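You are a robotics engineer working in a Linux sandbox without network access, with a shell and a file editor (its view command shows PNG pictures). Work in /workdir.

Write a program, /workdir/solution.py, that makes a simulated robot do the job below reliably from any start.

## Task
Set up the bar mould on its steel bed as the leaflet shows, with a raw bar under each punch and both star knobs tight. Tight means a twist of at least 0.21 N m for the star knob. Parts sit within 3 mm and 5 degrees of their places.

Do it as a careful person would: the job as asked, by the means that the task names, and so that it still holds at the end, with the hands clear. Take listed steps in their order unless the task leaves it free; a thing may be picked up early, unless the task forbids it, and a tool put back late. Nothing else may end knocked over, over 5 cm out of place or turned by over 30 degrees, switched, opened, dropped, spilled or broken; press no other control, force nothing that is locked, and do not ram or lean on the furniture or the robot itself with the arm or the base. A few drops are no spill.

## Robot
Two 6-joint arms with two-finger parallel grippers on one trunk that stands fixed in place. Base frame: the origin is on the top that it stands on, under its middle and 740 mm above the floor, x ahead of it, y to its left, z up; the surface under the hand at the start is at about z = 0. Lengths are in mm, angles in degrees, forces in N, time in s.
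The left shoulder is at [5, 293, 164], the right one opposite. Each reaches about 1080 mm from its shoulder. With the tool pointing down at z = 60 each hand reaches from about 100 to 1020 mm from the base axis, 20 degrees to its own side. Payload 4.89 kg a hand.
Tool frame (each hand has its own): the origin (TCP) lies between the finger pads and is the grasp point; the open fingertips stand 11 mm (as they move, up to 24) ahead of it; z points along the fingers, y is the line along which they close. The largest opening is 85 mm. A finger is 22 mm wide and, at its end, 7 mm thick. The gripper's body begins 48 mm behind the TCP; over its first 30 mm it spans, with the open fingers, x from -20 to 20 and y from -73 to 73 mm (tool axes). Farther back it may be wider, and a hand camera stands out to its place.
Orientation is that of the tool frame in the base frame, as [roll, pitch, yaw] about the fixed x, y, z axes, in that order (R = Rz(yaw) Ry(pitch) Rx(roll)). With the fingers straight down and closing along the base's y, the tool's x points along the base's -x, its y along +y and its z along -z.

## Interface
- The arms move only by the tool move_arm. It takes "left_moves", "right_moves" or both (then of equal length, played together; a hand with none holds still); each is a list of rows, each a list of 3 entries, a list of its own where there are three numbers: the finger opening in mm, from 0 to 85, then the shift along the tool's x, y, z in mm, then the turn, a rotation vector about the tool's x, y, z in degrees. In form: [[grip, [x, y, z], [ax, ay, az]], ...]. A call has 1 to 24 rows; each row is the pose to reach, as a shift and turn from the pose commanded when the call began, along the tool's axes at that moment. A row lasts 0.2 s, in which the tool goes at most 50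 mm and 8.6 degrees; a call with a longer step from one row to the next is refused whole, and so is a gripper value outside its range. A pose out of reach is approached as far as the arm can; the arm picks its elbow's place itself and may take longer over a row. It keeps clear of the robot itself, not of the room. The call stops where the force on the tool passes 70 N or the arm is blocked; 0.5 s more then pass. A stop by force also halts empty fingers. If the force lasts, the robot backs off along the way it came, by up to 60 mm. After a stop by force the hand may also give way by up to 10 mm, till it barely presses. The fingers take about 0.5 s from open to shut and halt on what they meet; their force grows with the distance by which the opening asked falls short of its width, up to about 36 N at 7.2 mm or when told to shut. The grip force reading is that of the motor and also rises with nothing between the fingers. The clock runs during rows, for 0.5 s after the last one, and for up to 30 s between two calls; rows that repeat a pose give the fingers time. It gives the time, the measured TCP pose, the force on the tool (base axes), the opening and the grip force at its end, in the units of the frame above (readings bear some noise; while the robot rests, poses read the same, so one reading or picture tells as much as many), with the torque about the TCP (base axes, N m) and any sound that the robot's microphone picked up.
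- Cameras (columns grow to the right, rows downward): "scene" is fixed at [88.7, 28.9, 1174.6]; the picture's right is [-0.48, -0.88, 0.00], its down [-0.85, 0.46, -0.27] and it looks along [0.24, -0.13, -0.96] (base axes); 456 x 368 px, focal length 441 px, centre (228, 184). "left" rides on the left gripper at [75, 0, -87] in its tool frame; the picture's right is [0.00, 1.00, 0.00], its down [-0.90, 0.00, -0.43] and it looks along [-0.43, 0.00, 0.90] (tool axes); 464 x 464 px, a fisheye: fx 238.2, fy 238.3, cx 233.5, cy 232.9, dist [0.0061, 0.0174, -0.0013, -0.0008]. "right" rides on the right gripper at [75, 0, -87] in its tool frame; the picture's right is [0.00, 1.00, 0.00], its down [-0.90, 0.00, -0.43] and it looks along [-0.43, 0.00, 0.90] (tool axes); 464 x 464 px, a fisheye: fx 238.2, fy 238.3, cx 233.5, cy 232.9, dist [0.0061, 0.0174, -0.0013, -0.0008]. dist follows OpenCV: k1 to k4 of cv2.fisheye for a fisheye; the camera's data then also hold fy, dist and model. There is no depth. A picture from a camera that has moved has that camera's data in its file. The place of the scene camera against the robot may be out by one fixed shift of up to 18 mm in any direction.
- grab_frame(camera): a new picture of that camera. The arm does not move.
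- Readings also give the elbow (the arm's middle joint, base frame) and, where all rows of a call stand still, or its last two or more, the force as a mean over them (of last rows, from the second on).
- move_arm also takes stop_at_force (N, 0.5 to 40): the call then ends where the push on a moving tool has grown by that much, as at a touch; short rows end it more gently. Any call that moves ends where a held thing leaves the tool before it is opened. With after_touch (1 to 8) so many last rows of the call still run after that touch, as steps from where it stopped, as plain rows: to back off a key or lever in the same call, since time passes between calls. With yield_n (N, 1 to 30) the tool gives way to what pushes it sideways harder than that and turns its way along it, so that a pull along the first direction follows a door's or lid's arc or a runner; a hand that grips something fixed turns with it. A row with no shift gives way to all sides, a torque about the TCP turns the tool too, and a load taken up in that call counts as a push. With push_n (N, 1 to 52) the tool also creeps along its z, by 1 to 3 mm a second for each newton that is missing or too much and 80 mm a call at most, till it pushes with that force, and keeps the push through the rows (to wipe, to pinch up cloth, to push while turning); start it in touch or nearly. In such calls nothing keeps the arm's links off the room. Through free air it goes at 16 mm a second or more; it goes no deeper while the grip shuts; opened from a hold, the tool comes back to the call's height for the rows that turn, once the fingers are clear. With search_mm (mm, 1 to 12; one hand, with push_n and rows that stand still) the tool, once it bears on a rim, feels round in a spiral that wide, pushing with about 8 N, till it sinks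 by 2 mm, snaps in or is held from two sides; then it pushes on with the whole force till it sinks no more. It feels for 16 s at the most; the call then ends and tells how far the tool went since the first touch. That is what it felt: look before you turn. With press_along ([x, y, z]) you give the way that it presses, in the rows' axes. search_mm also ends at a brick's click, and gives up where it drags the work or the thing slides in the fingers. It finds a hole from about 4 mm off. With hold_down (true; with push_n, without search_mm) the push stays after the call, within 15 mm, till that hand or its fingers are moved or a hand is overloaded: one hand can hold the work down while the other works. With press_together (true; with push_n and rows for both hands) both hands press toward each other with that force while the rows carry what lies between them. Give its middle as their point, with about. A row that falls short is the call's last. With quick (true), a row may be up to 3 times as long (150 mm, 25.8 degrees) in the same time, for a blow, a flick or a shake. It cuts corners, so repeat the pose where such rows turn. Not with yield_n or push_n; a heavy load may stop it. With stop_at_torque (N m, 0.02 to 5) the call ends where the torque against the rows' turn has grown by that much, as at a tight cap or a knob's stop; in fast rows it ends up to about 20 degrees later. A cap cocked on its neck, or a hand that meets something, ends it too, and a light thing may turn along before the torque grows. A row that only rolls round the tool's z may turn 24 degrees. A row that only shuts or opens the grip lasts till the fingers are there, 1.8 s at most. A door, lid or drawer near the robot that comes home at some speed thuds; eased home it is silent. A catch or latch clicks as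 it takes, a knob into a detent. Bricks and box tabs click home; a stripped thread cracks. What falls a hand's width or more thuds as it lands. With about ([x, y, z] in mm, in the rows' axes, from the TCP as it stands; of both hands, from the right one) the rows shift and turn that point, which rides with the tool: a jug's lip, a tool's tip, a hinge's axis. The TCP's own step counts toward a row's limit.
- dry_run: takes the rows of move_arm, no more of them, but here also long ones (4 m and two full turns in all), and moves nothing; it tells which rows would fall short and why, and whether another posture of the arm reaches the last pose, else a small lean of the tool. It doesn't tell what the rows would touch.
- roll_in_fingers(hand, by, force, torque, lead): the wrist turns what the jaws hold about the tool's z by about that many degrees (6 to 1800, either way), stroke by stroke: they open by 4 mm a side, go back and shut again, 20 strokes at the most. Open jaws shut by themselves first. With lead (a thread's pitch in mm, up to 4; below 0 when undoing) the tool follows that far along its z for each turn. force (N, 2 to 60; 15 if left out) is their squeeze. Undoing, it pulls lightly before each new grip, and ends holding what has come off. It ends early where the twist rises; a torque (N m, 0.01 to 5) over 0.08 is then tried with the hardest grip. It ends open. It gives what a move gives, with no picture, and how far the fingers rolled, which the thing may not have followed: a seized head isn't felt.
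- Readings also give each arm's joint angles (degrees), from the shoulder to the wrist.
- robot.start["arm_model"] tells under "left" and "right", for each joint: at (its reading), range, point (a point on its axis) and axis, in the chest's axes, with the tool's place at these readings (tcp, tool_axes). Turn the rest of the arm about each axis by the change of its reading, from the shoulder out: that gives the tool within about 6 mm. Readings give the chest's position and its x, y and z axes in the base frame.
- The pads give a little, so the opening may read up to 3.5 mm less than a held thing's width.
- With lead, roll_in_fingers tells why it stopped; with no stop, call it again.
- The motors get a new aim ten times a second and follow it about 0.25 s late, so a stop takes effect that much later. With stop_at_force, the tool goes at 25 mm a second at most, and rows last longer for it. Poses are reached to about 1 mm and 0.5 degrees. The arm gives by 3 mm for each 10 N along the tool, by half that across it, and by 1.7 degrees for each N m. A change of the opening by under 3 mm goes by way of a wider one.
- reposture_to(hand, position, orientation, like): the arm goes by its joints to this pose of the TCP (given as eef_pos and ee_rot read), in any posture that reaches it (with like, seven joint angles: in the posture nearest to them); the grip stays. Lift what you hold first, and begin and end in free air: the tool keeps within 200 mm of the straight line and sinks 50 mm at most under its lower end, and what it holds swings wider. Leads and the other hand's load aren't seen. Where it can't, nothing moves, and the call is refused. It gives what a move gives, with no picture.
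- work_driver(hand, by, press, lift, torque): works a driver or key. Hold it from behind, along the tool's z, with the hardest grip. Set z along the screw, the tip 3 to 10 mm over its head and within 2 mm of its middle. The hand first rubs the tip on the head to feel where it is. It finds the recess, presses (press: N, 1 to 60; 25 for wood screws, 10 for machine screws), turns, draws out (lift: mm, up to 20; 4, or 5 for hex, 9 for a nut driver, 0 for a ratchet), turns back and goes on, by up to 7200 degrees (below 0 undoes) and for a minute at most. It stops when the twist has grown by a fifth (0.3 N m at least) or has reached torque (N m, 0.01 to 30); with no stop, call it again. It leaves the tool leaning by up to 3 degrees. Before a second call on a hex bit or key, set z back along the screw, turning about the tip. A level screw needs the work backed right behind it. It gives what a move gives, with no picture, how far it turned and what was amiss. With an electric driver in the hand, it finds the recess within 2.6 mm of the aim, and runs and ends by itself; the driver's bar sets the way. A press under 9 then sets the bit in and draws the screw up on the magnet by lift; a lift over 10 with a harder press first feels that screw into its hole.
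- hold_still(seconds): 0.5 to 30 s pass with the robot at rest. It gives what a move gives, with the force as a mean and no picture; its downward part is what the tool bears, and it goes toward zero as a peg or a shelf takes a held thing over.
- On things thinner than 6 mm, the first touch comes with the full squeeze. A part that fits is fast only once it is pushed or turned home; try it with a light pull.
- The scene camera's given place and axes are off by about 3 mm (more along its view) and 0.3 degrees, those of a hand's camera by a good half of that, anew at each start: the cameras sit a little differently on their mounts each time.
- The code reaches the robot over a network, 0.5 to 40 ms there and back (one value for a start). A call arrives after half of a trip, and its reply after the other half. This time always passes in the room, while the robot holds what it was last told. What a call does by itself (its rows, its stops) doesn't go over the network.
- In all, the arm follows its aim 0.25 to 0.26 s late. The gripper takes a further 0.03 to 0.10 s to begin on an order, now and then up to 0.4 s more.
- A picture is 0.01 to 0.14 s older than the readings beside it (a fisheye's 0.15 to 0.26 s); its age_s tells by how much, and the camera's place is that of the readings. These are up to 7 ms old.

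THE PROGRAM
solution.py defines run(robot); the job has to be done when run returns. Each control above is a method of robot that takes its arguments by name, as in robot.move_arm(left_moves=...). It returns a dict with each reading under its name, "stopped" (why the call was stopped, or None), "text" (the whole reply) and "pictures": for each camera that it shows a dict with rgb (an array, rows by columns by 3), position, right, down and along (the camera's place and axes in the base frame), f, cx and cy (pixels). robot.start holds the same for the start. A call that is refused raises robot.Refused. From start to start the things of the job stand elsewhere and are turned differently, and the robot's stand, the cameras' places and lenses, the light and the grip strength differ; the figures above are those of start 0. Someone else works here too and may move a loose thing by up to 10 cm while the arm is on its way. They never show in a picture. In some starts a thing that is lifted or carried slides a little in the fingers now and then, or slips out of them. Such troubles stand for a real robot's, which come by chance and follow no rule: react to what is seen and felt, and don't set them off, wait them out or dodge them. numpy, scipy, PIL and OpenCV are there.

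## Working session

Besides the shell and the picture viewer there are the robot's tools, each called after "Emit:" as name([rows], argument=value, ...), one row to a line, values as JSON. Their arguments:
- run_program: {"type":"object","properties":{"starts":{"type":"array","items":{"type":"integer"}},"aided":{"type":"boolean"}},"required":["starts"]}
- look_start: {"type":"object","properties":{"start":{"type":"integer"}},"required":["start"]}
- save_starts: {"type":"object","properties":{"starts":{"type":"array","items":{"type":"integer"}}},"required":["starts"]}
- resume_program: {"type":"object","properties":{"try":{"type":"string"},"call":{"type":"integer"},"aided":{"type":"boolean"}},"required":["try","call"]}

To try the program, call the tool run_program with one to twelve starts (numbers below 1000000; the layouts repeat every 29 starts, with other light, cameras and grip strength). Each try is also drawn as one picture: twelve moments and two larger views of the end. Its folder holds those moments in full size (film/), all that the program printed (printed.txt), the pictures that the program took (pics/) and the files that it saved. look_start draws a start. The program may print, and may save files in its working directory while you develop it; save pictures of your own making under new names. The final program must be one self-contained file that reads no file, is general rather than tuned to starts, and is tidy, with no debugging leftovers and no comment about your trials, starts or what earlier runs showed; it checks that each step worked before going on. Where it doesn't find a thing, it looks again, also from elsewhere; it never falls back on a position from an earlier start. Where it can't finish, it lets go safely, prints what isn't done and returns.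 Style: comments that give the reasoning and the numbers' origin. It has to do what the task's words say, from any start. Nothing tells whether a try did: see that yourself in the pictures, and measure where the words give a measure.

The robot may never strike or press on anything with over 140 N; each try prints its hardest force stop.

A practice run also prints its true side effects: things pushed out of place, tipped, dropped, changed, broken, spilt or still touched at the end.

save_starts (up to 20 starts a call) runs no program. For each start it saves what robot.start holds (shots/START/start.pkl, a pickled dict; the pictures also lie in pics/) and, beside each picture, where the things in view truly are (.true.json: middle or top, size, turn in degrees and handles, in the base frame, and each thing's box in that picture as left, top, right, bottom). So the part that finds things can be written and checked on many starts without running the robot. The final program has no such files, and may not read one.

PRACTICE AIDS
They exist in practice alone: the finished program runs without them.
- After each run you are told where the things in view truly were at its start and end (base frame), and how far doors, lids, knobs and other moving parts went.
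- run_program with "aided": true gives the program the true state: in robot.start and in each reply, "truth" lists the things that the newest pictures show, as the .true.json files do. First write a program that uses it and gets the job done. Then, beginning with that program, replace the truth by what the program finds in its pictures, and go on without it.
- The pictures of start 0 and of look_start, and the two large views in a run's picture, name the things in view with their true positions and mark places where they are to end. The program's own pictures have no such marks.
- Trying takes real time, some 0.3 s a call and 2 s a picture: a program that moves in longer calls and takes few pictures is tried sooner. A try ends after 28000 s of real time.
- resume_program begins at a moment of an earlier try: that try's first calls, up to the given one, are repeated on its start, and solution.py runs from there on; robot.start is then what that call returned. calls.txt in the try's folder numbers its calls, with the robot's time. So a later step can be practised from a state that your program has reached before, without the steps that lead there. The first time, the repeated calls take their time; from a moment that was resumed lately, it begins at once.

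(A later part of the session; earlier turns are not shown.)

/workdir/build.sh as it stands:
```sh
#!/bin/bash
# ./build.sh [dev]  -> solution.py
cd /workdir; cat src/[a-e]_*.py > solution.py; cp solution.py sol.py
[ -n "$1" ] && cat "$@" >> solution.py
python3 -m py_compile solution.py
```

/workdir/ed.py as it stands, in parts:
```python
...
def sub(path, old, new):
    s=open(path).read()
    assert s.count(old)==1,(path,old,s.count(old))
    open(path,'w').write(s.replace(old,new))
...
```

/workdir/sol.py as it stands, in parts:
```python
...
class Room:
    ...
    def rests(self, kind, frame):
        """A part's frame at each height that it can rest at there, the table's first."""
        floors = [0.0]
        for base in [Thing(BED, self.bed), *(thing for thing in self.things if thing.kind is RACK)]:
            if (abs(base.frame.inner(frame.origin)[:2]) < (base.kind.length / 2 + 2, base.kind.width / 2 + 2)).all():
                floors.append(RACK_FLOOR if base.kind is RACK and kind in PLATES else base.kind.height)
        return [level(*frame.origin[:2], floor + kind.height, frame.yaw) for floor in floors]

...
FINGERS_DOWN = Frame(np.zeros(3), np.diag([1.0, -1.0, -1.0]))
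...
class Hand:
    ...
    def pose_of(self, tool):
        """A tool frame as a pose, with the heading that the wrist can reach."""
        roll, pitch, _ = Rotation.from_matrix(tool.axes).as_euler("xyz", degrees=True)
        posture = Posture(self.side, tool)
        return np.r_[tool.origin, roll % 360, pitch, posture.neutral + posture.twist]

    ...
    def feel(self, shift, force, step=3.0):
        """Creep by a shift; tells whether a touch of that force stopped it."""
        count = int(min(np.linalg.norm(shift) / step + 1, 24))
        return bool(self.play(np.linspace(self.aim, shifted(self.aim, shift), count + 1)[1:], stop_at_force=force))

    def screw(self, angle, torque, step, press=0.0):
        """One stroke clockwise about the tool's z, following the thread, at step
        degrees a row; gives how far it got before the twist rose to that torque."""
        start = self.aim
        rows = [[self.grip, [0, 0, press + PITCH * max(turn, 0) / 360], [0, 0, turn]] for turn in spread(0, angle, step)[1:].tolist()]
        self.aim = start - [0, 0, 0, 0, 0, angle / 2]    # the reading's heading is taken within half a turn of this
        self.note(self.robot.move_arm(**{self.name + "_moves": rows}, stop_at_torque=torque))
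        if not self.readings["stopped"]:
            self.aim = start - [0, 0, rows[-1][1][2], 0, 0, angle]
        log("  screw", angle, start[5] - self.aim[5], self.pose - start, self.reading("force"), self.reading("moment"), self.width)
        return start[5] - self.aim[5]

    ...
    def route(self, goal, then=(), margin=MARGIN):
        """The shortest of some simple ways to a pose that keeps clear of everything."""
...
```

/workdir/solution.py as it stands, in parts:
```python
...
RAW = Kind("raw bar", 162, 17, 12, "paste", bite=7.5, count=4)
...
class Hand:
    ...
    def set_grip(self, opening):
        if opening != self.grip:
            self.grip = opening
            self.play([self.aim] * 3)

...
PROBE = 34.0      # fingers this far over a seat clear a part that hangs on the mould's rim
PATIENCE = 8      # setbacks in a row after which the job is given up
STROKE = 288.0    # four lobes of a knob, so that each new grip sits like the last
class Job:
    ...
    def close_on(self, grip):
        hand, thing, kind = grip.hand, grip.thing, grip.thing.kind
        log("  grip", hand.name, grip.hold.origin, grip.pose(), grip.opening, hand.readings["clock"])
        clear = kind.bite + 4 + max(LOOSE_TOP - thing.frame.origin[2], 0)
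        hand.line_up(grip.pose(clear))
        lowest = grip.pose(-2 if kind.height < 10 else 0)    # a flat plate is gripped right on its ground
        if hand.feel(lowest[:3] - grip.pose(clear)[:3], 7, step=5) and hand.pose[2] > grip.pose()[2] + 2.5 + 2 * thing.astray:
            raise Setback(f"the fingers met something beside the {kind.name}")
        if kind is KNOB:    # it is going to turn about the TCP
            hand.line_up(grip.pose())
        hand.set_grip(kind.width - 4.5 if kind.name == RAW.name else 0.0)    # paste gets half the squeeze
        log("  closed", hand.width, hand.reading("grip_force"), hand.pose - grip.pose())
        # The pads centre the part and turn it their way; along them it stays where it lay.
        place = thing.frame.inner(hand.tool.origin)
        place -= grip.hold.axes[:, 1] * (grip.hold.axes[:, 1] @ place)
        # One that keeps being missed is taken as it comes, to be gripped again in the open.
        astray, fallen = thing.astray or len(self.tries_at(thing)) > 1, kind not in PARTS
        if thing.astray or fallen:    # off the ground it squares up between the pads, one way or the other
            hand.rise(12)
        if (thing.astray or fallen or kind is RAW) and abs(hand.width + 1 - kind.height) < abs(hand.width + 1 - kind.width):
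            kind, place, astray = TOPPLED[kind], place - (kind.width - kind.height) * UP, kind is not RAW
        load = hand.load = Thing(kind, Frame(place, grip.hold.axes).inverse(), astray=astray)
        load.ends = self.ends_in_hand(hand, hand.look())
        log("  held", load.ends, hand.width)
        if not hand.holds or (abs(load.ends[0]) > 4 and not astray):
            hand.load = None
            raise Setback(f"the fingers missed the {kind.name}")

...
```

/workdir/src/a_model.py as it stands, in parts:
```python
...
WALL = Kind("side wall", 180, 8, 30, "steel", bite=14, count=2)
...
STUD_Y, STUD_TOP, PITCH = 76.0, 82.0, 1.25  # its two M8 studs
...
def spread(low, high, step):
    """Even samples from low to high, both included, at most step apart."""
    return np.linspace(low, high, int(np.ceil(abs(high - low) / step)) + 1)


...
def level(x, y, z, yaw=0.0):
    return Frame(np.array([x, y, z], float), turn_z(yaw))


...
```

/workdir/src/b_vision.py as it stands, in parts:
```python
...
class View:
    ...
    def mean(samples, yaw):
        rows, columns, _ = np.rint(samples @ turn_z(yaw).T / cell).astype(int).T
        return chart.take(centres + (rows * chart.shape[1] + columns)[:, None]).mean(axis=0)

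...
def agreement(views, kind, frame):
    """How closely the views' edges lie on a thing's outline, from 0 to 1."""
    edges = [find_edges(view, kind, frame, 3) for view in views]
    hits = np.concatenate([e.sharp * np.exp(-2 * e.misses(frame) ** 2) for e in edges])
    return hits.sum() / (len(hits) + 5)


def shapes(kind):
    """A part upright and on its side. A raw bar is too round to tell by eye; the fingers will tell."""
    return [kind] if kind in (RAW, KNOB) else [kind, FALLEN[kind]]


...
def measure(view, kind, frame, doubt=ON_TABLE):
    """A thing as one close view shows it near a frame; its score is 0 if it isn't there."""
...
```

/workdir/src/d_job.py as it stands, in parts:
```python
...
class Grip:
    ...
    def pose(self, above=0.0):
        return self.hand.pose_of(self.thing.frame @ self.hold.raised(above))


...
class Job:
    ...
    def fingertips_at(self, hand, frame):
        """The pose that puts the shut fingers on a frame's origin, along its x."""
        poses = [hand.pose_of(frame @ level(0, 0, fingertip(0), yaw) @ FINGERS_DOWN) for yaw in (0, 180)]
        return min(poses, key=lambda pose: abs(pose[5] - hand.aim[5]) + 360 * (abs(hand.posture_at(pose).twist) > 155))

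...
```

```bash
cd /workdir && cat src/b_vision.py
```

```text
# ------------------------------------------------------------------- seeing

class Camera:
    """A hand's fisheye camera: its lens, and its mount in the tool frame."""

    def __init__(self, picture, tool):
        self.focal = np.array([picture["f"], picture["fy"]])
        self.centre = np.array([picture["cx"], picture["cy"]])
        self.bend = np.r_[picture["dist"][::-1], 1.0]
        axes = np.column_stack([picture[key] for key in ("right", "down", "along")])
        given = Frame(np.array(picture["position"]), Rotation.from_matrix(axes).as_matrix())
        self.given_mount = self.mount = tool.inverse() @ given
        self.shape = picture["rgb"].shape[:2]
        flat = (np.dstack(np.indices(self.shape)[::-1]) - self.centre) / self.focal
        radius = np.linalg.norm(flat, axis=2, keepdims=True) + 1e-9
        angle = radius
        for _ in range(8):
            angle = radius / np.polyval(self.bend, angle ** 2)
        self.rays = np.dstack([flat / radius * np.sin(angle), np.cos(angle)]).astype(np.float32)
        self.lit = np.pad(angle[3:-3, 3:-3, 0] < 1.0, 3)    # the picture is black beyond 60 degrees

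    def project(self, points):
        """Pixels of points given in the tool frame."""
        seen = self.mount.inner(points)
        radius = np.linalg.norm(seen[..., :2], axis=-1, keepdims=True) + 1e-9
        angle = np.arctan2(radius, seen[..., 2:])
        return self.centre + self.focal * seen[..., :2] * angle * np.polyval(self.bend, angle ** 2) / radius

    def past_fingers(self, opening, load):
        """The pixels that the gripper itself and its load leave free."""
        gap, tip = opening / 2, fingertip(opening)
        pad = lattice((-11.5, 11.5), (gap - 0.3, gap + 14), (tip - 42, tip - 20, tip + 1))
        links = np.vstack([lattice((-20, 20), (gap + 1, gap + 16), [tip - 37]),
                           lattice((-15, 15), [gap + 37], [tip - 44]),
                           lattice((-20, 20), (6, 78), (-70, -100))])
        body = lattice((-20, 20, 60), (-40, 0, 40), (-100,)), lattice((-20, 20), (-40, 0, 40), (-47,))
        solids = [pad, pad * [1, -1, 1], links, links * [1, -1, 1], np.vstack(body)]
        if load:
            solids.append(load.frame.outer(top_face(load.kind) * [1.03, 1.2, 1]))
        free = self.lit.astype(np.uint8)
        for solid in solids:
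            cv2.fillConvexPoly(free, cv2.convexHull(self.project(solid).round().astype(np.int32)), 0)
        return free > 0


def ramp(value, zero, one):
    return np.clip((value - zero) / (one - zero), 0, 1)


def sample(image, pixels, mode=cv2.INTER_LINEAR):
    """The image at an array of pixels (rows by columns by 2); 0 outside it."""
    return cv2.remap(image, np.ascontiguousarray(pixels, np.float32), None, mode)


# Weights on (R, G, B), in table colours, that make a part stand out from what
# is around it. They sum to 0 where they can, so that shadows leave no edge.
# Of two sets the lesser counts: steel is bluer than the table, paler than a block.
CONTRAST = {"blue": [(-1, 0, 1)], "brass": [(1, 0, -1)], "wood": [(1, 0, -1)], "paste": [(1, -0.5, -0.5)],
            "red": [(1, -1, 0)], "steel": [(-1.5, 0, 2), (2.4, 0, -1)], "dark": [(-0.5, -0.3, 0)]}


class View:
    """One picture of a hand camera, with where the tool stood."""

    def __init__(self, rgb, camera, tool, opening, spheres, room, load=None):
        self.camera, self.tool, self.opening, self.load = camera, tool, opening, load
        self.spheres, self.room = spheres, room
        self.rgb = rgb.astype(np.float32) + 4    # keeps ratios calm in black

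    @property
    def eye(self):
        return self.tool @ self.camera.mount

    def project(self, points):
        return self.camera.project(self.tool.inner(points))

    def at(self, image, points):
        """An image's values where these points of the room show in it."""
        return sample(image, self.project(points)[None])[0]

    @cached_property
    def clear(self):
        """1 at the pixels where the robot is not in the way, else 0."""
        free = self.camera.past_fingers(self.opening, self.load)
        for centre, radius in zip(self.eye.inner(self.spheres[:, :3]), self.spheres[:, 3]):
            tangent = np.sqrt(max(centre @ centre - radius ** 2, 1.0))
            free &= self.camera.rays @ centre.astype(np.float32) < tangent
        return free.astype(np.float32)

    def without(self, things):
        """The same view with these things masked out."""
        view = copy(self)
        view.clear = self.clear.copy()
        for thing in things:
            kind = thing.kind
            top = top_face(replace(kind, length=kind.length + 4, width=kind.width + 3))
            pixels = self.project(thing.frame.outer(np.vstack([top, top - kind.height * UP])))
            cv2.fillConvexPoly(view.clear, cv2.convexHull(pixels.round().astype(np.int32)), 0)
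        return view

    def behind_leaflet(self, points):
        if self.room.sheet is None:
            return np.zeros(points.shape[:-1], bool)
        eye, far = self.room.sheet.inner(self.eye.origin), self.room.sheet.inner(points)
        across, up, _ = np.moveaxis(eye + (far - eye) * eye[2] / (eye[2] - far[..., 2:] + 1e-6), -1, 0)
        return (eye[2] * far[..., 2] < 0) & (abs(across) < SHEET_WIDTH / 2 + 6) & (up < SHEET_LENGTH + 10)

    @cached_property
    def balanced(self):
        """The picture in units of the table's colour: that takes out light and cast."""
        rays = self.camera.rays[::3, ::3] @ self.eye.axes.T
        floor = self.eye.origin - rays * self.eye.origin[2] / np.minimum(rays[..., 2:], -0.01)
        free = self.clear[::3, ::3] > 0
        table = free & self.room.on_table(floor) & ~self.behind_leaflet(floor)
        pixels = self.rgb[::3, ::3][table if table.sum() > 100 else free]
        return self.rgb / np.median(pixels[pixels[:, 2] >= np.percentile(pixels[:, 2], 70)], axis=0)

    @cached_property
    def tones(self):
        logs = np.log(self.balanced)
        light, red, blue = logs[..., 1], logs[..., 0] - logs[..., 1], logs[..., 2] - logs[..., 1]
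        return light, red, blue, np.degrees(np.arctan2(red, -blue)), np.hypot(red, blue)

    def likeness(self, colour):
        """How well each pixel fits a colour, from 0 to 1.

        The bounds lie between the materials' measured log ratios (R/G, B/G): wood
        (.16, -.2), paste (.37, -.3), brass (.2, -.5), steel and paper (-.05, .13)."""
        light, red, blue, hue, strength = self.tones
        grey = ramp(blue - red, 0.04, 0.11) * ramp(strength, 0.4, 0.3)
        return {
            "blue": lambda: ramp(blue - red, 0.45, 0.7),
            "red": lambda: ramp(red, 0.25, 0.4) * ramp(hue, 68, 80),
            "brass": lambda: ramp(strength, 0.15, 0.3) * ramp(hue, 35, 29) * ramp(hue, -10, 0),
            "wood": lambda: ramp(strength, 0.09, 0.16) * ramp(hue, 26, 32) * ramp(hue, 60, 50)
            * ramp(strength - 0.25 * light, 0.58, 0.48),
            "paste": lambda: ramp(strength, 0.24, 0.36) * ramp(hue, 39, 45) * ramp(hue, 72, 62),
            "walnut": lambda: ramp(hue, 55, 65) * ramp(hue, 170, 150) * ramp(light, -0.3, -0.5)
            * ramp(strength, 0.45, 0.35),
            "dark": lambda: ramp(light - 2 * (blue - red), -0.35, -0.6) * ramp(strength, 0.4, 0.3)
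            * ramp(red, 0.08, 0.02) * np.maximum(grey, ramp(light, -0.8, -1.1)),
            "steel": lambda: grey * ramp(light, -1.0, -0.7) * ramp(red, 0.04, 0.0),
            "table": lambda: ramp(strength, 0.065, 0.03) * ramp(light, -0.9, -0.7),
        }[colour]().astype(np.float32)

    def contrast(self, colour):
        contrast = (self.balanced @ np.array(CONTRAST[colour], np.float32).T).min(axis=2)
        return contrast if colour == "dark" else np.maximum(contrast, -0.05)    # opposite colours make no edges


def floor_grid(area, height, cell, spare=0):
    """Points on a level plane; the area is (x from, x to, y from, y to)."""
    x, y = np.mgrid[area[0]:area[1] + spare:cell, area[2]:area[3] + spare:cell]
    return np.dstack([x, y, np.full(x.shape, float(height))])


def lay_flat(views, colour, area, height, cell):
    """The views' mean likeness to a colour, laid onto a level plane."""
    coarse = floor_grid(area, height, 4 * cell, 4 * cell)    # the geometry is smooth
    refine = np.dstack(np.indices(floor_grid(area, height, cell).shape[:2])[::-1]) / 4
    votes = weights = np.float32(0)
    for view in views:
        way = view.eye.origin - coarse
        distance = np.linalg.norm(way, axis=2)
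        worth = (way[..., 2] / distance) ** 4 * 300 / distance * ~view.behind_leaflet(coarse)    # steep and near
        if height:    # the floor and the walls beyond the table are grey like steel
            worth *= view.room.within_edges(coarse - way * height / way[..., 2:])
        pixels = sample(view.project(coarse).astype(np.float32), refine)
        weight = sample(view.clear, pixels) * sample(worth.astype(np.float32), refine)
        votes, weights = votes + weight * sample(view.likeness(colour), pixels), weights + weight
    return votes / (weights + 0.004)


def find_corner(views):
    """Where the table meets the room's walls, ahead (x) and on the left (y)."""
    xs, ys, cell = (300, 900), (270, 780), 3
    bare = lay_flat(views, "table", xs + ys, 0, cell)
    inside = (680 - xs[0]) // cell, (500 - ys[0]) // cell    # the table is at least this large
    corner = []
    for profile, first, start in zip((bare[:, :inside[1]].mean(axis=1), bare[:inside[0]].mean(axis=0)), inside, (xs, ys)):
        fall = (profile[:-2] - profile[2:])[first:]
        corner.append(start[0] + cell * (first + fall.argmax() + 1))
    return np.array(corner)


def find_leaflet(views):
    """The sheet's frame: origin mid of its lower edge, y up its slope.

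    It is the patch of its width that is not table, with bare table in front of
    it and on both sides."""
    area, cell = (400, 860, -500, 500), 4
    bare = lay_flat(views, "table", area, 0, cell)
    half, depths = SHEET_WIDTH / 2, spread(0, 80, cell)
    parts = ((-1.0, lattice(depths, spread(-half, half, cell), [0])),
             (0.5, lattice((-12, -8, -4), spread(-half, half, cell), [0])),
             (0.5, lattice(depths, (-half - 8, -half - 4, half + 4, half + 8), [0])))
    yaws, middle, scores = np.arange(-9, 9.1, 1.5), 64, []
    for yaw in yaws:
        mask = np.zeros((2 * middle + 1,) * 2, np.float32)
        for weight, points in parts:
            rows, columns, _ = np.rint(points @ turn_z(yaw).T / cell).astype(int).T + middle
            np.add.at(mask, (rows, columns), weight / len(points))
        scores.append(cv2.filter2D(bare, -1, mask, borderType=cv2.BORDER_CONSTANT))
    turn, *place = np.unravel_index(np.argmax(scores), np.shape(scores))
    front = level(*floor_grid(area, 0, cell)[tuple(place)], yaws[turn] - 90)
    return front.nudged([0, -2, 0, SHEET_LEAN, 0, 0]) if np.max(scores) > 0.3 else None


def footprint(kind):
    """Sample points of a kind's top face, and of a band round it."""
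    if kind is KNOB:
        ring = np.array([turn_z(angle)[:, 0] for angle in range(0, 360, 15)])
        return np.vstack([7 * ring, 13 * ring]), 21 * ring
    x, y = kind.length / 2, kind.width / 2
    face = lattice(spread(1.5 - x, x - 1.5, x / 12), np.linspace(1.5 - y, y - 1.5, 2 if y < 5 else 4), [0])
    if kind is BED:    # the mould covers its middle
        face = lattice(spread(3 - x, x - 3, x / 12), (3 - y, 20 - y, y - 20, y - 3), [0])
    beside = lattice(spread(-x, x, x / 12), (-y - 4, y + 4), [0])
    return face, np.vstack([beside, lattice((-x - 4, x + 4), np.linspace(1.5 - y, y - 1.5, 3 + int(y / 6)), [0])])


def search(views, kind, height, area, least=0.45, cell=2.0):
    """Things of a kind with their tops at that height, the likeliest first.

    On the plane of the tops all views agree on a top face; their mean is matched
    with the kind's footprint at each place and turn."""
    chart = lay_flat(views, kind.colour, area, height, cell)
    if kind is RACK:    # its plates cut it into stripes
        chart = cv2.morphologyEx(chart, cv2.MORPH_CLOSE, np.ones((11, 11)))
    points = floor_grid(area, height, cell)
    covered = int(0.8 * kind.width / cell) if kind is BED else 3    # the mould stands on its middle
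    tried = (cv2.dilate(chart, np.ones((covered, covered))) > least) & views[0].room.on_table(points)
    rim = int(np.hypot(kind.length, kind.width) / 2 / cell) + 6
    chart, centres, points = np.pad(chart, rim), np.flatnonzero(np.pad(tried, rim)), points[tried]
    yaws = [0] if kind is KNOB else np.arange(0, 180, 2)
    face, band = footprint(kind)

    def mean(samples, yaw):
        rows, columns, _ = np.rint(samples @ turn_z(yaw).T / cell).astype(int).T
        return chart.take(centres + (rows * chart.shape[1] + columns)[:, None]).mean(axis=0)

    scores = np.array([mean(face, yaw) - mean(band, yaw) for yaw in yaws])
    best, found = scores.max(axis=0), []
    while best.max(initial=0) > least and len(found) < kind.count + 4:
        at = best.argmax()
        found.append(Thing(kind, level(*points[at], yaws[scores[:, at].argmax()]), float(best[at])))
        near = abs(found[-1].frame.inner(points))
        best[(near[:, 0] < 0.75 * kind.length) & (near[:, 1] < kind.width + 8)] = 0
    return found


def edge_depth(kind, beyond):
    """How far below the top a side's silhouette lies, for an eye that far beyond the side.

    Where a side's face shows, that is its lower edge; but steel mirrors the
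    table, so that only its top stands out."""
    return kind.height if beyond > 0 and kind.colour != "steel" else 0.0


def outline(kind, eye):
    """Points on a kind's silhouette seen from eye (in its own frame), with
    their outward directions and the number of the side that each is on."""
    points, normals, sides = [], [], []
    if kind is KNOB:
        for lobe, angle in product(range(5), np.arange(-40, 41, 10)):
            normal = turn_z(72 * lobe + angle)[:, 0]
            point = LOBE_AT * turn_z(72 * lobe)[:, 0] + LOBE_RADIUS * normal - 2 * UP
            if (eye - point) @ normal < 0.05 * eye[2]:
                points.append(point), normals.append(normal), sides.append(0)
        return np.array(points), np.array(normals), np.array(sides)
    halves = (kind.length / 2, kind.width / 2)
    for side in range(4):
        normal, along, _ = turn_z(90 * side).T
        out, half = halves[side % 2], halves[1 - side % 2]
        depth = edge_depth(kind, eye @ normal - out)
        for place in spread(-half + min(2.5, half / 2), half - min(2.5, half / 2), min(3, half / 4)):
            slotted = kind is BLOCK and side == 1 and min(abs(place - np.r_[DIVIDER_SLOTS, WALL_SLOTS])) < 7
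            if not slotted:
                points.append(out * normal + place * along - depth * UP)
                normals.append(normal), sides.append(side)
    return np.array(points), np.array(normals), np.array(sides)


@dataclass
class Edges:
    """Where a thing's outline points were found in a view."""
    view: View
    points: np.ndarray    # in the thing's frame
    sides: np.ndarray
    pixels: np.ndarray
    normals: np.ndarray    # in the picture
    sharp: np.ndarray      # whether there was an edge at all

    @property
    def trust(self):
        """Lower edges count less: they blend into their shadow."""
        return np.where(self.points[:, 2] < -3, 0.3, 1.0)

    def misses(self, frame):
        return ((self.view.project(frame.outer(self.points)) - self.pixels) * self.normals).sum(axis=1)


def find_edges(view, kind, frame, reach):
    """Look up to reach pixels across the expected outline for the part's edge."""
    points, normals, sides = outline(kind, frame.inner(view.eye.origin))
    pixels = view.project(frame.outer(points))
    along = view.project(frame.outer(points + 0.5 * np.cross(UP, normals))) - pixels
    along /= np.linalg.norm(along, axis=1, keepdims=True)
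    outward = along[:, ::-1] * [-1, 1]
    steps = np.arange(-reach - 1, reach + 1.1, 0.25)
    lines = pixels[:, None] + steps[:, None] * outward[:, None]
    contrast = view.contrast(kind.colour)
    profile = np.mean([sample(contrast, lines + k * along[:, None], cv2.INTER_CUBIC) for k in (-1, 0, 1)], axis=0)
    if kind in PARTS:    # an end's face may lie in the shade, so the foot of the fall counts there
        low, high = profile.min(axis=1, keepdims=True), profile.max(axis=1, keepdims=True)
        faces = (sides % 2 == 0) & (points[:, 2] == -kind.height)
        profile[faces] = np.minimum(profile, low + 0.4 * (high - low))[faces]
    free = sample(view.clear, lines) > 0.99
    fall = (profile[:, :-8] - profile[:, 8:]) * (free[:, :-8] & free[:, 8:])    # over two pixels
    steps = steps[4:-4]
    peak = np.clip((fall * (1 - 0.5 * (steps / reach) ** 2)).argmax(axis=1), 2, len(steps) - 3)
    around = peak[:, None] + np.arange(-2, 3)
    top = np.take_along_axis(fall, around, axis=1)
    curve = np.minimum(top[:, 0] - 2 * top[:, 2] + top[:, 4], -1e-6)
    offset = steps[peak] + 0.5 * np.clip((top[:, 0] - top[:, 4]) / (2 * curve), -1, 1)
    middle = free.shape[1] // 2
    keep = free[:, middle - 6:middle + 7].all(axis=1)
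    if kind is BED:    # the end blocks stand on its edges and hide them
        keep &= sample(view.likeness("blue"), lines).max(axis=1) < 0.5
    return Edges(view, points[keep], sides[keep], (pixels + offset[:, None] * outward)[keep],
                 outward[keep], top[keep, 2] > 0.03)


def end_places(view, kind, frame):
    """How far a long part's two ends show from where they should, along its x
    (nan for an end that is out of sight or shows its face).

    An end is the first sharp change of hue on the way out along the middle line.
    Gloss makes brightness count less, and a chamfer doubles the edge within 2.4 mm."""
    step = 0.2
    steps, places = np.arange(-8, 14, step), []    # the clamp's holes begin 12 mm from its ends
    tones = np.dstack(view.tones[:3]) * np.float32([0.5 if kind.colour == "steel" else 0.2, 1, 1])
    for end in (1, -1):
        face = edge_depth(kind, end * frame.inner(view.eye.origin)[0] - kind.length / 2 - 3)
        lines = frame.outer(lattice(end * (kind.length / 2 + steps), np.arange(-1, 2) * min(kind.width / 6, 2), [0]))
        pixel = len(steps) / dist(*view.project(lines[[1, -2]]))
        lit = view.at(view.camera.lit.astype(np.float32), lines[1::3]) > 0.99
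        profile = view.at(tones, lines).reshape(-1, 3, 3).mean(axis=1)
        change = lit * pixel * np.linalg.norm(gaussian_filter1d(profile, 0.7 * pixel, axis=0, order=1), axis=1)
        peaks, _ = find_peaks(change, height=max(0.03, 0.3 * change.max()), distance=round(2.4 / step))
        hidden = view.load and view.tool.inner(lines[0])[0] < -80    # behind the gripper's links
        places.append(np.nan if face or hidden or not lit[steps < 4].all() else end * steps[np.r_[peaks, -1][0]])
    return np.array(places)


def lobe_turn(view, frame):
    """The knob's frame, turned so that its x points at a lobe."""
    angles = np.radians(np.arange(0, 360, 5))
    ring = np.column_stack([np.cos(angles), np.sin(angles), 0 * angles])
    dark = view.at(view.contrast("dark"), frame.outer(15.7 * ring - 3 * UP))
    return frame @ level(0, 0, 0, np.degrees(np.angle(dark @ np.exp(5j * angles))) / 5)


def slot_side(view, frame):
    """The block's frame, turned so that its y points to the slotted side."""
    gaps = np.vstack([lattice(np.r_[DIVIDER_SLOTS, WALL_SLOTS], (6, 8, 10), [0]),
                      lattice((-PIN_Y - 1, 1 - PIN_Y, PIN_Y - 1, PIN_Y + 1), (-HOLE_BACK - 1, 1 - HOLE_BACK), [0])])
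    both = [frame, frame @ level(0, 0, 0, 180)]
    return min(both, key=lambda side: view.at(view.contrast("blue"), side.outer(gaps)).mean())


def coverage(view, kind, frame):
    """How much of a part's top, where it is in view, has the part's colour."""
    line = lattice(spread(4 - kind.length / 2, kind.length / 2 - 4, 4), [0], [0])
    points = frame.outer(footprint(kind)[0] if kind is KNOB else line)
    clear = view.at(view.clear, points)
    return clear @ view.at(view.likeness(kind.colour), points) / (clear.sum() + 1)


ON_TABLE = (8, 8, 0.01, 0.01, 0.01, 8)    # how unsure a frame is: shifts, turns


def fit(views, kind, frame, doubt=ON_TABLE, reaches=(8, 4, 2)):
    """Refine a thing's frame from its edges. Gives the frame and, for each of
    its four sides, the share of points that fit (nan for a side out of view)."""
    change = np.zeros(6)
    for reach in reaches:
        edges = [find_edges(view, kind, frame.nudged(change), reach) for view in views]

        def misses(change):
            moved = frame.nudged(change)
            return np.concatenate([(e.trust * e.misses(moved))[e.sharp] for e in edges] + [0.5 * change / doubt])

        change = least_squares(misses, change, loss="soft_l1", f_scale=0.3, x_scale=doubt).x
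    frame = frame.nudged(change)
    good = np.concatenate([e.sharp & (abs(e.misses(frame)) < 1.3) for e in edges])
    sides = np.concatenate([e.sides for e in edges])
    return frame, np.array([good[sides == k].mean() if (sides == k).sum() > 1 else np.nan for k in range(4)])


def agreement(views, kind, frame):
    """How closely the views' edges lie on a thing's outline, from 0 to 1."""
    edges = [find_edges(view, kind, frame, 3) for view in views]
    hits = np.concatenate([e.sharp * np.exp(-2 * e.misses(frame) ** 2) for e in edges])
    return hits.sum() / (len(hits) + 5)


def shapes(kind):
    """A part upright and on its side. A raw bar is too round to tell by eye; the fingers will tell."""
    return [kind] if kind in (RAW, KNOB) else [kind, FALLEN[kind]]


def by_score(things):
    return sorted(things, key=lambda thing: -thing.score)


def find_parts(views, kind, room):
    """The parts of a kind that rest on the table or in the rack, the likeliest first."""
    planes = [(shape, shape.height) for shape in shapes(kind)] + [(kind, kind.height + RACK_FLOOR)] * (kind in PLATES)
    hints = [hint for shape, top in planes for hint in search(views, shape, top, room.area, least=0.4)]
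    found = []
    for hint in by_score(hints):
        if all(dist(hint.frame.origin[:2], thing.frame.origin[:2]) > 25 for thing in found):
            near = nearest(views, hint.frame)
            things = [Thing(shape, fit(near, shape, room.rests(shape, hint.frame)[-1], reaches=(5, 2))[0])
                      for shape in shapes(kind)]
            for thing in things:    # parts mostly stand upright
                thing.score = (hint.score + agreement(near, thing.kind, thing.frame)) / 2 - 0.05 * (thing.kind is not kind)
            found.append(by_score(things)[0])
    return by_score(found)


def fill_scores(views, charts, kind, poses):
    """For many poses of a long part at once: the share of it that has its colour
    in the views' charts, less the same share of a band round its silhouette."""
    face, band = footprint(kind)
    body = np.vstack([face, face[::2] * [1, 0, 0] - kind.height / 2 * UP])
    outward = np.sign(band) * (abs(band) > (kind.length / 2, kind.width / 2, 1))
    axes = Rotation.from_euler("xyz", poses[:, 3:], degrees=True).as_matrix()
    votes = weights = 0
    for view, chart in zip(views, charts):
        eye = (view.eye.origin - poses[:, None, :3]) @ axes
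        depth = kind.height * (((eye - band) * outward).sum(axis=2, keepdims=True) > 0)
        points = np.hstack([np.broadcast_to(body, (len(poses), *body.shape)), band - depth * UP])
        pixels = view.project(points @ axes.transpose(0, 2, 1) + poses[:, None, :3])
        weight = sample(view.clear, pixels)
        votes, weights = votes + weight * sample(chart, pixels), weights + weight
    share = votes / (weights + 0.3)
    return share[:, :len(body)].mean(axis=1) - 0.7 * share[:, len(body):].mean(axis=1)


def home_in(views, kind, frame):
    """A long part in whatever pose near a frame: poses are scattered round
    the best ones so far, ever more narrowly."""
    charts, chance = [view.likeness(kind.colour) for view in views], np.random.default_rng(0)
    best, scatter = np.array([[*frame.origin, 0, 0, frame.yaw]] * 25), np.array([12, 12, 14, 25, 12, 6])
    for step in range(14):
        poses = np.vstack([best, np.tile(best, (12, 1)) + 0.8 ** step * scatter * chance.normal(size=(300, 6))])
        poses[:, 3] = np.clip(poses[:, 3], -50, 50)    # beyond, another face is its top
        scores = fill_scores(views, charts, kind, poses)
        best = poses[np.argsort(-scores)[:len(best)]]
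    return Thing(kind, pose_frame(best[0]), scores.max())


def nearest(views, frame, count=5):
    return sorted(views, key=lambda view: dist(view.eye.origin, frame.origin))[:count]


def find_stray(views, kind, room):
    """Roughly where a dropped part lies, at any height up to the mould's top."""
    hints = [hint for shape in shapes(kind) for floor in range(0, 61, 12)
             for hint in search(views, shape, floor + shape.height, room.area, least=0.15)[:2]]
    found = [home_in(nearest(views, hint.frame), hint.kind, hint.frame) for hint in by_score(hints)[:4]]
    log("  stray", [(h.frame.origin.round().tolist(), round(h.frame.yaw), h.kind.width, round(float(h.score), 2)) for h in by_score(hints)[:4] + found])
    return by_score(found)[0] if found else None


def locate(views, kind, frame):
    """How a dropped part lies, from views on all its sides."""
    things = [home_in(views, shape, frame) for shape in shapes(kind)]
    for thing in things:
        log("  locate", thing.kind.width, thing.frame.origin, Rotation.from_matrix(thing.frame.axes).as_euler("xyz", degrees=True), thing.score)
        thing.frame, _ = fit(views, thing.kind, thing.frame, (2, 2, 2, 4, 2, 2), (4, 3, 2))
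        thing.score = (thing.score + agreement(views, thing.kind, thing.frame)) / 2
        log("     fit", thing.kind.width, thing.frame.origin, Rotation.from_matrix(thing.frame.axes).as_euler("xyz", degrees=True), thing.score)
    return max(things, key=lambda thing: thing.score + 0.2 * thing.frame.axes[2, 2])    # in doubt, it lies level


def measure(view, kind, frame, doubt=ON_TABLE):
    """A thing as one close view shows it near a frame; its score is 0 if it isn't there."""
    frame, good = fit([view], kind, lobe_turn(view, frame) if kind is KNOB else frame, doubt, (12, 4, 2))
    if kind is KNOB:
        frame, good = fit([view], kind, lobe_turn(view, frame), doubt)
    else:    # its ends are short and may be ragged, so they get more leeway
        ends = ramp(abs(end_places(view, kind, frame)), 6, 2)
        good[::2] = np.where(np.isnan(good[::2] + ends), good[::2], ends)
    there = np.nanmax([*good[::2], 0]) > 0.5 and coverage(view, kind, frame) > 0.4
    log("  sight", kind.name, frame.origin, frame.yaw, good, coverage(view, kind, frame), agreement([view], kind, frame))
    return Thing(kind, slot_side(view, frame) if kind is BLOCK else frame, np.nanmean(good) if there else 0)


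def calibrate(views, bed):
    """Find the bed's frame and the cameras' true mounts together.

    A mount's error turns with the hand and the bed does not, so views from
    all sides tell them apart. The priors are the mounts' stated errors."""
    cameras = list({id(view.camera): view.camera for view in views}.values())
    doubt = np.r_[ON_TABLE, np.tile([2, 2, 2, 0.2, 0.2, 0.2], len(cameras))]

    def apply(change):
        for camera, part in zip(cameras, change[6:].reshape(-1, 6)):
            camera.mount = camera.given_mount.nudged(part)
        return bed.nudged(change[:6])

    change = np.zeros(len(doubt))
    for reach in (8, 4, 2):
        edges = [find_edges(view, BED, apply(change), reach) for view in views]

        def misses(change):
            moved = apply(change)
            return np.concatenate([e.misses(moved)[e.sharp & (e.trust == 1)] for e in edges] + [0.5 * change / doubt])

        change = least_squares(misses, change, loss="soft_l1", f_scale=0.3, x_scale=doubt).x
    return apply(change)
```

```bash
cd /workdir && ls; ls runs 2>/dev/null | tail -5; cat f.sh; cat final.py; cat ed.py; cat dev.py
```

```text
__pycache__
base.py
build.sh
cal0.py
col.py
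dev.py
drop.py
e.py
ed.py
ex.py
exp.py
f.sh
fake.py
final.py
lay.py
lg.sh
mkdrop.py
mkres.py
nf.py
off.py
pics
prof.pkl
res.py
runs
shots
sol.py
solution.py
src
src_029
src_033
start0
sv.py
t1.py
t10.py
t11.py
t12.py
t13.py
t14.py
t15.py
t16.py
t2.py
t3.py
t4.py
t5.py
t6.py
t6u.py
t7.py
t8.py
t9.py
v
vt.py
x1.py
037_start58
037_start59
037_start62
037_start64
037_start65
#!/bin/bash
# ./f.sh run pattern before after
sed -E 's/<([0-9]+)>(<[0-9]+>)*<([0-9]+)>/<\1-\3>/g' runs/$1/log.txt | grep -v -E "stock|stray|locate|  fit|   stop |  screw" | grep -B$3 -A$4 -E "$2" | cut -c1-${5:-170}
import glob,re,ast
s=''.join(open(f).read() for f in sorted(glob.glob('src/[a-e]_*.py')))
s=''.join(l for l in s.splitlines(True) if not re.match(r'\s*log\(',l))
t=ast.parse(s); open('solution.py','w').write(s)
assert not re.search(r'(?<![.\w])log\(',s)
print(len(s.splitlines()),'lines; long:',[(i+1,len(l)) for i,l in enumerate(s.splitlines()) if len(l)>120])
names=set(re.findall(r'def (\w+)|^class (\w+)',s,re.M)); names={a or b for a,b in names}|set(re.findall(r'\b[A-Z][A-Z_]{2,}\b',s))|{a.asname or a.name for n in ast.walk(t) if isinstance(n,(ast.Import,ast.ImportFrom)) for a in n.names}
print('unused:',[n for n in names if len(re.findall(r'\b'+n+r'\b',s))<2])
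A,B,C,D='src/a_model.py','src/b_vision.py','src/c_motion.py','src/d_job.py'
def sub(path, old, new):
    s=open(path).read()
    assert s.count(old)==1,(path,old,s.count(old))
    open(path,'w').write(s.replace(old,new))
def block(path, start, end, new):
    s=open(path).read()
    assert s.count(start)==1,(start,s.count(start))
    i=s.index(start); j=s.index(end,i) if end else len(s)
    open(path,'w').write(s[:i]+new+s[j:])


# ---- development hooks
import pickle, time
np.set_printoptions(precision=2, suppress=True, linewidth=250)
def log(*a):
    open('log.txt', 'a').write(' '.join(f'{x:.2f}' if isinstance(x, (float, np.floating)) else str(x) for x in a) + '\n')
_std = ('clock', 'left_', 'right_', 'chest', 'left joints', 'right joints')
def sound(hand):
    return (hand.readings['stopped'] or '')[:90]
_look = Hand.look
_n = [0]
def _l(self):
    v = _look(self)
    pickle.dump(dict(n=_n[0], h=self.name, pose=self.pose, width=self.width, spheres=v.spheres, mount=(v.camera.mount.origin, v.camera.mount.axes),
                     sheet=self.room.sheet and self.room.sheet.origin, bed=self.room.bed and (*self.room.bed.origin, self.room.bed.yaw)), open('views.pkl', 'ab'))
    open('log.txt', 'a').write(f'<{_n[0]}>')
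    v.n = _n[0]; _n[0] += 1
    return v
Hand.look = _l
def _cf(self, poses):
    halves = [half for pair in zip([self.aim, *poses], poses) for half in (np.mean(pair, axis=0), pair[1])]
    t = self.robot.dry_run(**self.rows(halves))["text"]
    if "would fall short" in t: log("   dry", self.name, self.aim, [p.round().tolist() for p in poses], t[:500])
    return "would fall short" not in t
Hand.can_follow = _cf
_note = Hand.note
def _nt(self, reply, aim=None):
    extra = [l for l in reply['text'].split('\n') if not l.startswith(_std + ('stops so far', 'stopped in row'))]
    if extra: log("   !!", reply['clock'], extra)
    F = max(np.linalg.norm(reply[n + '_force']) for n in SIDE); s = reply['stopped'] or ''
    if F > 28 or '70' in s or 'block' in s: log("   !! HARD", reply['clock'], self.name, round(F), s[:160], reply[self.name + '_eef_pos'])
    elif s: log("   stop", s[:160], round(F))
    return _note(self, reply, aim)
Hand.note = _nt
T0 = time.time()

_ep = end_places
def end_places(view, kind, frame):
    r = _ep(view, kind, frame)
    pickle.dump(dict(n=view.n, kind=kind.name, width=kind.width, frame=(frame.origin, frame.axes), r=r), open('ends.pkl', 'ab'))
    return r
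_play = Hand.play
def _pl(self, poses, **o):
    t, z = self.readings["clock"], self.pose[2]
    try:
        return _play(self, poses, **o)
    except Setback:
        log("   SLIP", round(z), '->', self.pose[:3].round(), round(self.readings["clock"] - t, 1), (self.readings["stopped"] or "")[:18])
        raise
Hand.play = _pl
```

```bash
cd /workdir && for r in runs/036_* runs/037_*; do awk '/SEAT/{k=$0} /closed/{ if (k ~ /raw bar/) print }' $r/log.txt | sed -E 's/<[0-9]+>//g' | awk '{printf "%s/%s ", $2, $3}'; echo; done
```

```text
16.80/20.1 16.90/19.1 17.00/18.9 16.60/20.4 
17.00/14.3 16.60/14.6 16.70/14.9 16.60/14.6 
16.80/10.7 16.80/13.1 16.90/14.2 16.80/10.5 
16.70/12.9 16.50/13.0 16.60/12.7 16.80/12.7 
16.60/15.9 16.90/15.6 17.00/15.9 16.70/16.8 
16.70/19.3 16.90/18.4 16.50/18.8 16.90/18.4 

16.90/13.8 16.70/14.0 16.80/14.0 16.90/13.8 
17.20/14.0 17.10/17.4 16.80/17.5 16.80/17.1 
16.80/16.6 16.70/19.5 17.00/17.0 16.80/16.4 
16.80/18.3 16.70/17.5 16.70/18.4 17.00/18.6 
16.70/13.9 16.80/15.8 16.80/15.9 16.90/16.4 
16.80/16.8 16.60/17.0 16.60/16.8 16.80/16.6 
16.90/14.0 16.70/17.4 16.80/17.3 16.80/17.2 
16.60/11.5 16.70/11.3 16.60/11.3 16.80/9.6 
16.90/12.8 16.80/13.0 16.50/12.5 16.80/12.8 
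16.90/21.4 17.00/20.8 17.00/20.8 16.90/17.5 
16.70/9.5 16.60/9.5 16.70/8.7 16.90/9.3 
16.90/9.3 16.50/9.6 16.90/9.9 16.90/9.4 
16.80/13.3 17.00/13.3 16.80/13.7 16.90/13.7 13.70/2.5 18.70/19.6 16.90/13.6 
```

```bash
cd /workdir && python3 - <<'E'
from ed import *
sub(D,'''        hand.set_grip(kind.width - 4.5 if kind.name == RAW.name else 0.0)    # paste gets half the squeeze
''','''        hand.set_grip(kind.width - HALF_SQUEEZE if kind.name == RAW.name else 0.0)
        if kind is RAW and hand.width < RAW.width - 2:    # it lies on its side
            hand.set_grip(RAW.height - HALF_SQUEEZE)
''')
sub(D,'''PATIENCE = 8 ''','''HALF_SQUEEZE = 4.5    # paste is soft: the fingers are asked to shut only this far past its width
PATIENCE = 8 ''')
E
python3 final.py; python3 - <<'E'
for i,l in enumerate(open('/workdir/solution.py').read().splitlines()):
    if len(l)>120: print(i+1,l)
E
```

```text
1780 lines; long: [(414, 122), (662, 123), (1045, 134), (1337, 123), (1352, 124), (1443, 126), (1457, 124), (1667, 123)]
unused: ['MORPH_CLOSE', 'INTER_CUBIC', '__matmul__', 'run', 'BORDER_CONSTANT', 'INTER_LINEAR']
414     for profile, first, start in zip((bare[:, :inside[1]].mean(axis=1), bare[:inside[0]].mean(axis=0)), inside, (xs, ys)):
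662                 thing.score = (hint.score + agreement(near, thing.kind, thing.frame)) / 2 - 0.05 * (thing.kind is not kind)
1045         rows = [[self.grip, [0, 0, press + PITCH * max(turn, 0) / 360], [0, 0, turn]] for turn in spread(0, angle, step)[1:].tolist()]
1337             poses = (hand.pose_of(level(*eye, heading) @ level(-75, 0, 0) @ FINGERS_DOWN) for heading in (180, 90, 270, 0))
1352         seen = max((measure(view, shape, frame) for shape in shapes(kind) for frame in self.room.rests(shape, thing.frame)),
1443         if hand.feel(lowest[:3] - grip.pose(clear)[:3], 7, step=5) and hand.pose[2] > grip.pose()[2] + 2.5 + 2 * thing.astray:
1457         if (thing.astray or fallen or kind is RAW) and abs(hand.width + 1 - kind.height) < abs(hand.width + 1 - kind.width):
1667         push = self.fingertips_at(hand, bed @ level(end * (kind.length / 2 + 35), seat.frame.origin[1], WALL.height + 2.5))
```

```bash
cd /workdir && python3 - <<'E'
from ed import *
sub(B,'''    corner = []
    for profile, first, start in zip((bare[:, :inside[1]].mean(axis=1), bare[:inside[0]].mean(axis=0)), inside, (xs, ys)):
''','''    corner, profiles = [], (bare[:, :inside[1]].mean(axis=1), bare[:inside[0]].mean(axis=0))
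    for profile, first, start in zip(profiles, inside, (xs, ys)):
''')
sub(B,'''            for thing in things:    # parts mostly stand upright
                thing.score = (hint.score + agreement(near, thing.kind, thing.frame)) / 2 - 0.05 * (thing.kind is not kind)
''','''            for thing in things:
                thing.score = (hint.score + agreement(near, thing.kind, thing.frame)) / 2
                thing.score -= 0.05 * (thing.kind is not kind)    # parts mostly stand upright
''')
sub(C,'''        start = self.aim
        rows = [[self.grip, [0, 0, press + PITCH * max(turn, 0) / 360], [0, 0, turn]] for turn in spread(0, angle, step)[1:].tolist()]
''','''        start, turns = self.aim, spread(0, angle, step)[1:].tolist()
        rows = [[self.grip, [0, 0, press + PITCH * max(turn, 0) / 360], [0, 0, turn]] for turn in turns]
''')
sub(D,'''            poses = (hand.pose_of(level(*eye, heading) @ level(-75, 0, 0) @ FINGERS_DOWN) for heading in (180, 90, 270, 0))
            if way := next(filter(None, map(hand.route, poses)), None):
''','''            tools = (level(*eye, heading) @ level(-75, 0, 0) @ FINGERS_DOWN for heading in (180, 90, 270, 0))
            if way := next(filter(None, (hand.route(hand.pose_of(tool)) for tool in tools)), None):
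''')
sub(D,'''        seen = max((measure(view, shape, frame) for shape in shapes(kind) for frame in self.room.rests(shape, thing.frame)),
                   key=lambda seen: seen.score + 0.1 * (seen.kind is thing.kind))
''','''        ways = [measure(view, shape, frame) for shape in shapes(kind) for frame in self.room.rests(shape, thing.frame)]
        seen = max(ways, key=lambda way: way.score + 0.1 * (way.kind is thing.kind))
''')
sub(D,'''        if hand.feel(lowest[:3] - grip.pose(clear)[:3], 7, step=5) and hand.pose[2] > grip.pose()[2] + 2.5 + 2 * thing.astray:
''','''        touched = hand.feel(lowest[:3] - grip.pose(clear)[:3], 7, step=5)
        if touched and hand.pose[2] > grip.pose()[2] + 2.5 + 2 * thing.astray:
''')
sub(D,'''        if (thing.astray or fallen or kind is RAW) and abs(hand.width + 1 - kind.height) < abs(hand.width + 1 - kind.width):
''','''        sideways = abs(hand.width + 1 - kind.height) < abs(hand.width + 1 - kind.width)
        if sideways and (thing.astray or fallen or kind is RAW):
''')
sub(D,'''        push = self.fingertips_at(hand, bed @ level(end * (kind.length / 2 + 35), seat.frame.origin[1], WALL.height + 2.5))
''','''        beyond = level(end * (kind.length / 2 + 35), seat.frame.origin[1], WALL.height + 2.5)
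        push = self.fingertips_at(hand, bed @ beyond)
''')
E
python3 final.py; ./build.sh dev.py
```

```text
1784 lines; long: []
unused: ['MORPH_CLOSE', 'INTER_LINEAR', '__matmul__', 'BORDER_CONSTANT', 'run', 'INTER_CUBIC']
```

Emit:
run_program(starts=[51,80,65])

```text
start 51: the program ran to its end; ended at 1310 s after 961 calls; force stops 0; side effects: none; picture: runs/038_start51/film.png
truly, at the start (base frame, mm): steel mould bed middle [435.0, -34.0, 41.0], turned 100.0 degrees; slotted end block middle [226.0, 74.0, 15.0], turned 3.0 degrees; slotted end block middle [232.0, 233.0, 15.0], turned 0.0 degrees; brass divider middle [312.0, 218.0, 23.0], turned -93.0 degrees; brass divider middle [350.0, 216.0, 23.0], turned -93.0 degrees; brass divider middle [388.0, 214.0, 23.0], turned -93.0 degrees; thick side wall middle [82.0, 166.0, 15.0], turned -41.0 degrees; thick side wall middle [464.0, 209.0, 23.0], turned -93.0 degrees; raw paste bar middle [78.0, -93.0, 6.0], turned 92.0 degrees; wooden punch middle [394.0, -281.0, 16.0], turned -93.0 degrees; raw paste bar middle [204.0, -291.0, 6.0], turned 80.0 degrees; wooden punch middle [445.0, -310.0, 16.0], turned -85.0 degrees; raw paste bar middle [265.0, -311.0, 6.0], turned -98.0 degrees; wooden punch middle [503.0, -268.0, 16.0], turned -92.0 degrees; raw paste bar middle [345.0, -329.0, 6.0], turned -82.0 degrees; wooden punch middle [539.0, -305.0, 16.0], turned -90.0 degrees
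truly, at the end (base frame, mm): steel mould bed middle [435.0, -34.0, 41.0], turned 100.0 degrees; slotted end block middle [419.0, 60.0, 29.0], turned 100.0 degrees; slotted end block middle [451.0, -128.0, 29.0], turned -80.0 degrees; brass divider middle [457.0, -31.0, 29.0], turned -80.0 degrees; brass divider middle [413.0, -38.0, 29.0], turned -80.0 degrees; brass divider middle [435.0, -34.0, 29.0], turned -80.0 degrees; thick side wall middle [389.0, -42.0, 29.0], turned -80.0 degrees; thick side wall middle [482.0, -27.0, 29.0], turned 100.0 degrees; wooden punch middle [424.0, -35.0, 42.0], turned -80.0 degrees; wooden punch middle [446.0, -31.0, 42.0], turned -80.0 degrees; wooden punch middle [401.0, -39.0, 42.0], turned -80.0 degrees; wooden punch middle [469.0, -28.0, 42.0], turned -80.0 degrees; red clamp bar middle [435.0, -33.0, 64.0], turned -80.0 degrees; star knob middle [361.0, -47.0, 83.0], turned 64.0 degrees; star knob middle [509.0, -21.0, 82.0], turned 54.0 degrees
Setback: the side wall slipped out of the fingers
Setback: the fingers missed the punch
Setback: the star knob needs another grip
The mould is set up and both knobs are tight.

start 80: the program ran to its end; ended at 1415 s after 1027 calls; force stops 0; side effects: none; picture: runs/038_start80/film.png
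truly, at the start (base frame, mm): steel mould bed middle [435.0, -34.0, 41.0], turned 100.0 degrees; slotted end block middle [226.0, 74.0, 15.0], turned 3.0 degrees; slotted end block middle [232.0, 233.0, 15.0], turned 0.0 degrees; brass divider middle [312.0, 218.0, 23.0], turned -93.0 degrees; brass divider middle [350.0, 216.0, 23.0], turned -93.0 degrees; brass divider middle [388.0, 214.0, 23.0], turned -93.0 degrees; thick side wall middle [82.0, 166.0, 15.0], turned -41.0 degrees; thick side wall middle [464.0, 209.0, 23.0], turned -93.0 degrees; raw paste bar middle [78.0, -93.0, 6.0], turned 92.0 degrees; wooden punch middle [394.0, -281.0, 16.0], turned -93.0 degrees; raw paste bar middle [204.0, -291.0, 6.0], turned 80.0 degrees; wooden punch middle [446.0, -310.0, 16.0], turned -85.0 degrees; raw paste bar middle [265.0, -311.0, 6.0], turned -98.0 degrees; wooden punch middle [503.0, -267.0, 16.0], turned -92.0 degrees; raw paste bar middle [345.0, -329.0, 6.0], turned -82.0 degrees; wooden punch middle [539.0, -305.0, 16.0], turned -90.0 degrees
truly, at the end (base frame, mm): steel mould bed middle [435.0, -34.0, 41.0], turned 100.0 degrees; slotted end block middle [419.0, 60.0, 29.0], turned 100.0 degrees; slotted end block middle [452.0, -128.0, 29.0], turned -80.0 degrees; brass divider middle [413.0, -38.0, 29.0], turned -80.0 degrees; brass divider middle [457.0, -30.0, 29.0], turned -80.0 degrees; brass divider middle [435.0, -33.0, 29.0], turned -80.0 degrees; thick side wall middle [389.0, -42.0, 29.0], turned -80.0 degrees; thick side wall middle [482.0, -26.0, 29.0], turned -80.0 degrees; wooden punch middle [424.0, -36.0, 42.0], turned -80.0 degrees; wooden punch middle [446.0, -32.0, 42.0], turned -80.0 degrees; wooden punch middle [402.0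, -40.0, 42.0], turned -80.0 degrees; wooden punch middle [469.0, -28.0, 42.0], turned -80.0 degrees; red clamp bar middle [435.0, -33.0, 65.0], turned -80.0 degrees; star knob middle [361.0, -47.0, 83.0], turned 106.0 degrees; star knob middle [509.0, -21.0, 82.0], turned -54.0 degrees
Setback: the fingers missed the punch
Setback: the punch slipped out of the fingers
Setback: the star knob needs another grip
Setback: the star knob slipped out of the fingers
The mould is set up and both knobs are tight.

start 65: the program ran to its end; ended at 1120 s after 837 calls; force stops 0; side effects: none; picture: runs/038_start65/film.png
truly, at the start (base frame, mm): steel mould bed middle [437.0, 25.0, 41.0], turned -84.0 degrees; slotted end block middle [251.0, 239.0, 15.0], turned -91.0 degrees; slotted end block middle [250.0, 377.0, 15.0], turned -20.0 degrees; brass divider middle [364.0, 316.0, 23.0], turned -73.0 degrees; brass divider middle [400.0, 327.0, 23.0], turned -73.0 degrees; brass divider middle [437.0, 338.0, 23.0], turned -73.0 degrees; thick side wall middle [473.0, 349.0, 23.0], turned -73.0 degrees; thick side wall middle [565.0, 410.0, 15.0], turned -89.0 degrees; raw paste bar middle [216.0, -272.0, 6.0], turned -83.0 degrees; wooden punch middle [400.0, -251.0, 16.0], turned -90.0 degrees; raw paste bar middle [306.0, -200.0, 6.0], turned 94.0 degrees; wooden punch middle [449.0, -243.0, 16.0], turned -86.0 degrees; raw paste bar middle [122.0, -284.0, 6.0], turned 57.0 degrees; wooden punch middle [494.0, -331.0, 16.0], turned 92.0 degrees; raw paste bar middle [348.0, -203.0, 6.0], turned -92.0 degrees; wooden punch middle [539.0, -205.0, 16.0], turned -90.0 degrees
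truly, at the end (base frame, mm): steel mould bed middle [437.0, 26.0, 41.0], turned -84.0 degrees; slotted end block middle [427.0, 120.0, 29.0], turned 96.0 degrees; slotted end block middle [446.0, -69.0, 29.0], turned -84.0 degrees; brass divider middle [459.0, 28.0, 29.0], turned -84.0 degrees; brass divider middle [437.0, 25.0, 29.0], turned -84.0 degrees; brass divider middle [414.0, 23.0, 29.0], turned -84.0 degrees; thick side wall middle [389.0, 21.0, 29.0], turned -84.0 degrees; thick side wall middle [484.0, 31.0, 29.0], turned -84.0 degrees; wooden punch middle [470.0, 29.0, 42.0], turned -84.0 degrees; wooden punch middle [448.0, 27.0, 42.0], turned -84.0 degrees; wooden punch middle [426.0, 25.0, 42.0], turned 96.0 degrees; wooden punch middle [403.0, 21.0, 42.0], turned -84.0 degrees; red clamp bar middle [437.0, 25.0, 64.0], turned -84.0 degrees; star knob middle [511.0, 33.0, 83.0], turned -11.0 degrees; star knob middle [362.0, 18.0, 82.0], turned 150.0 degrees
Setback: the fingers met something beside the end block
The mould is set up and both knobs are tight.
```

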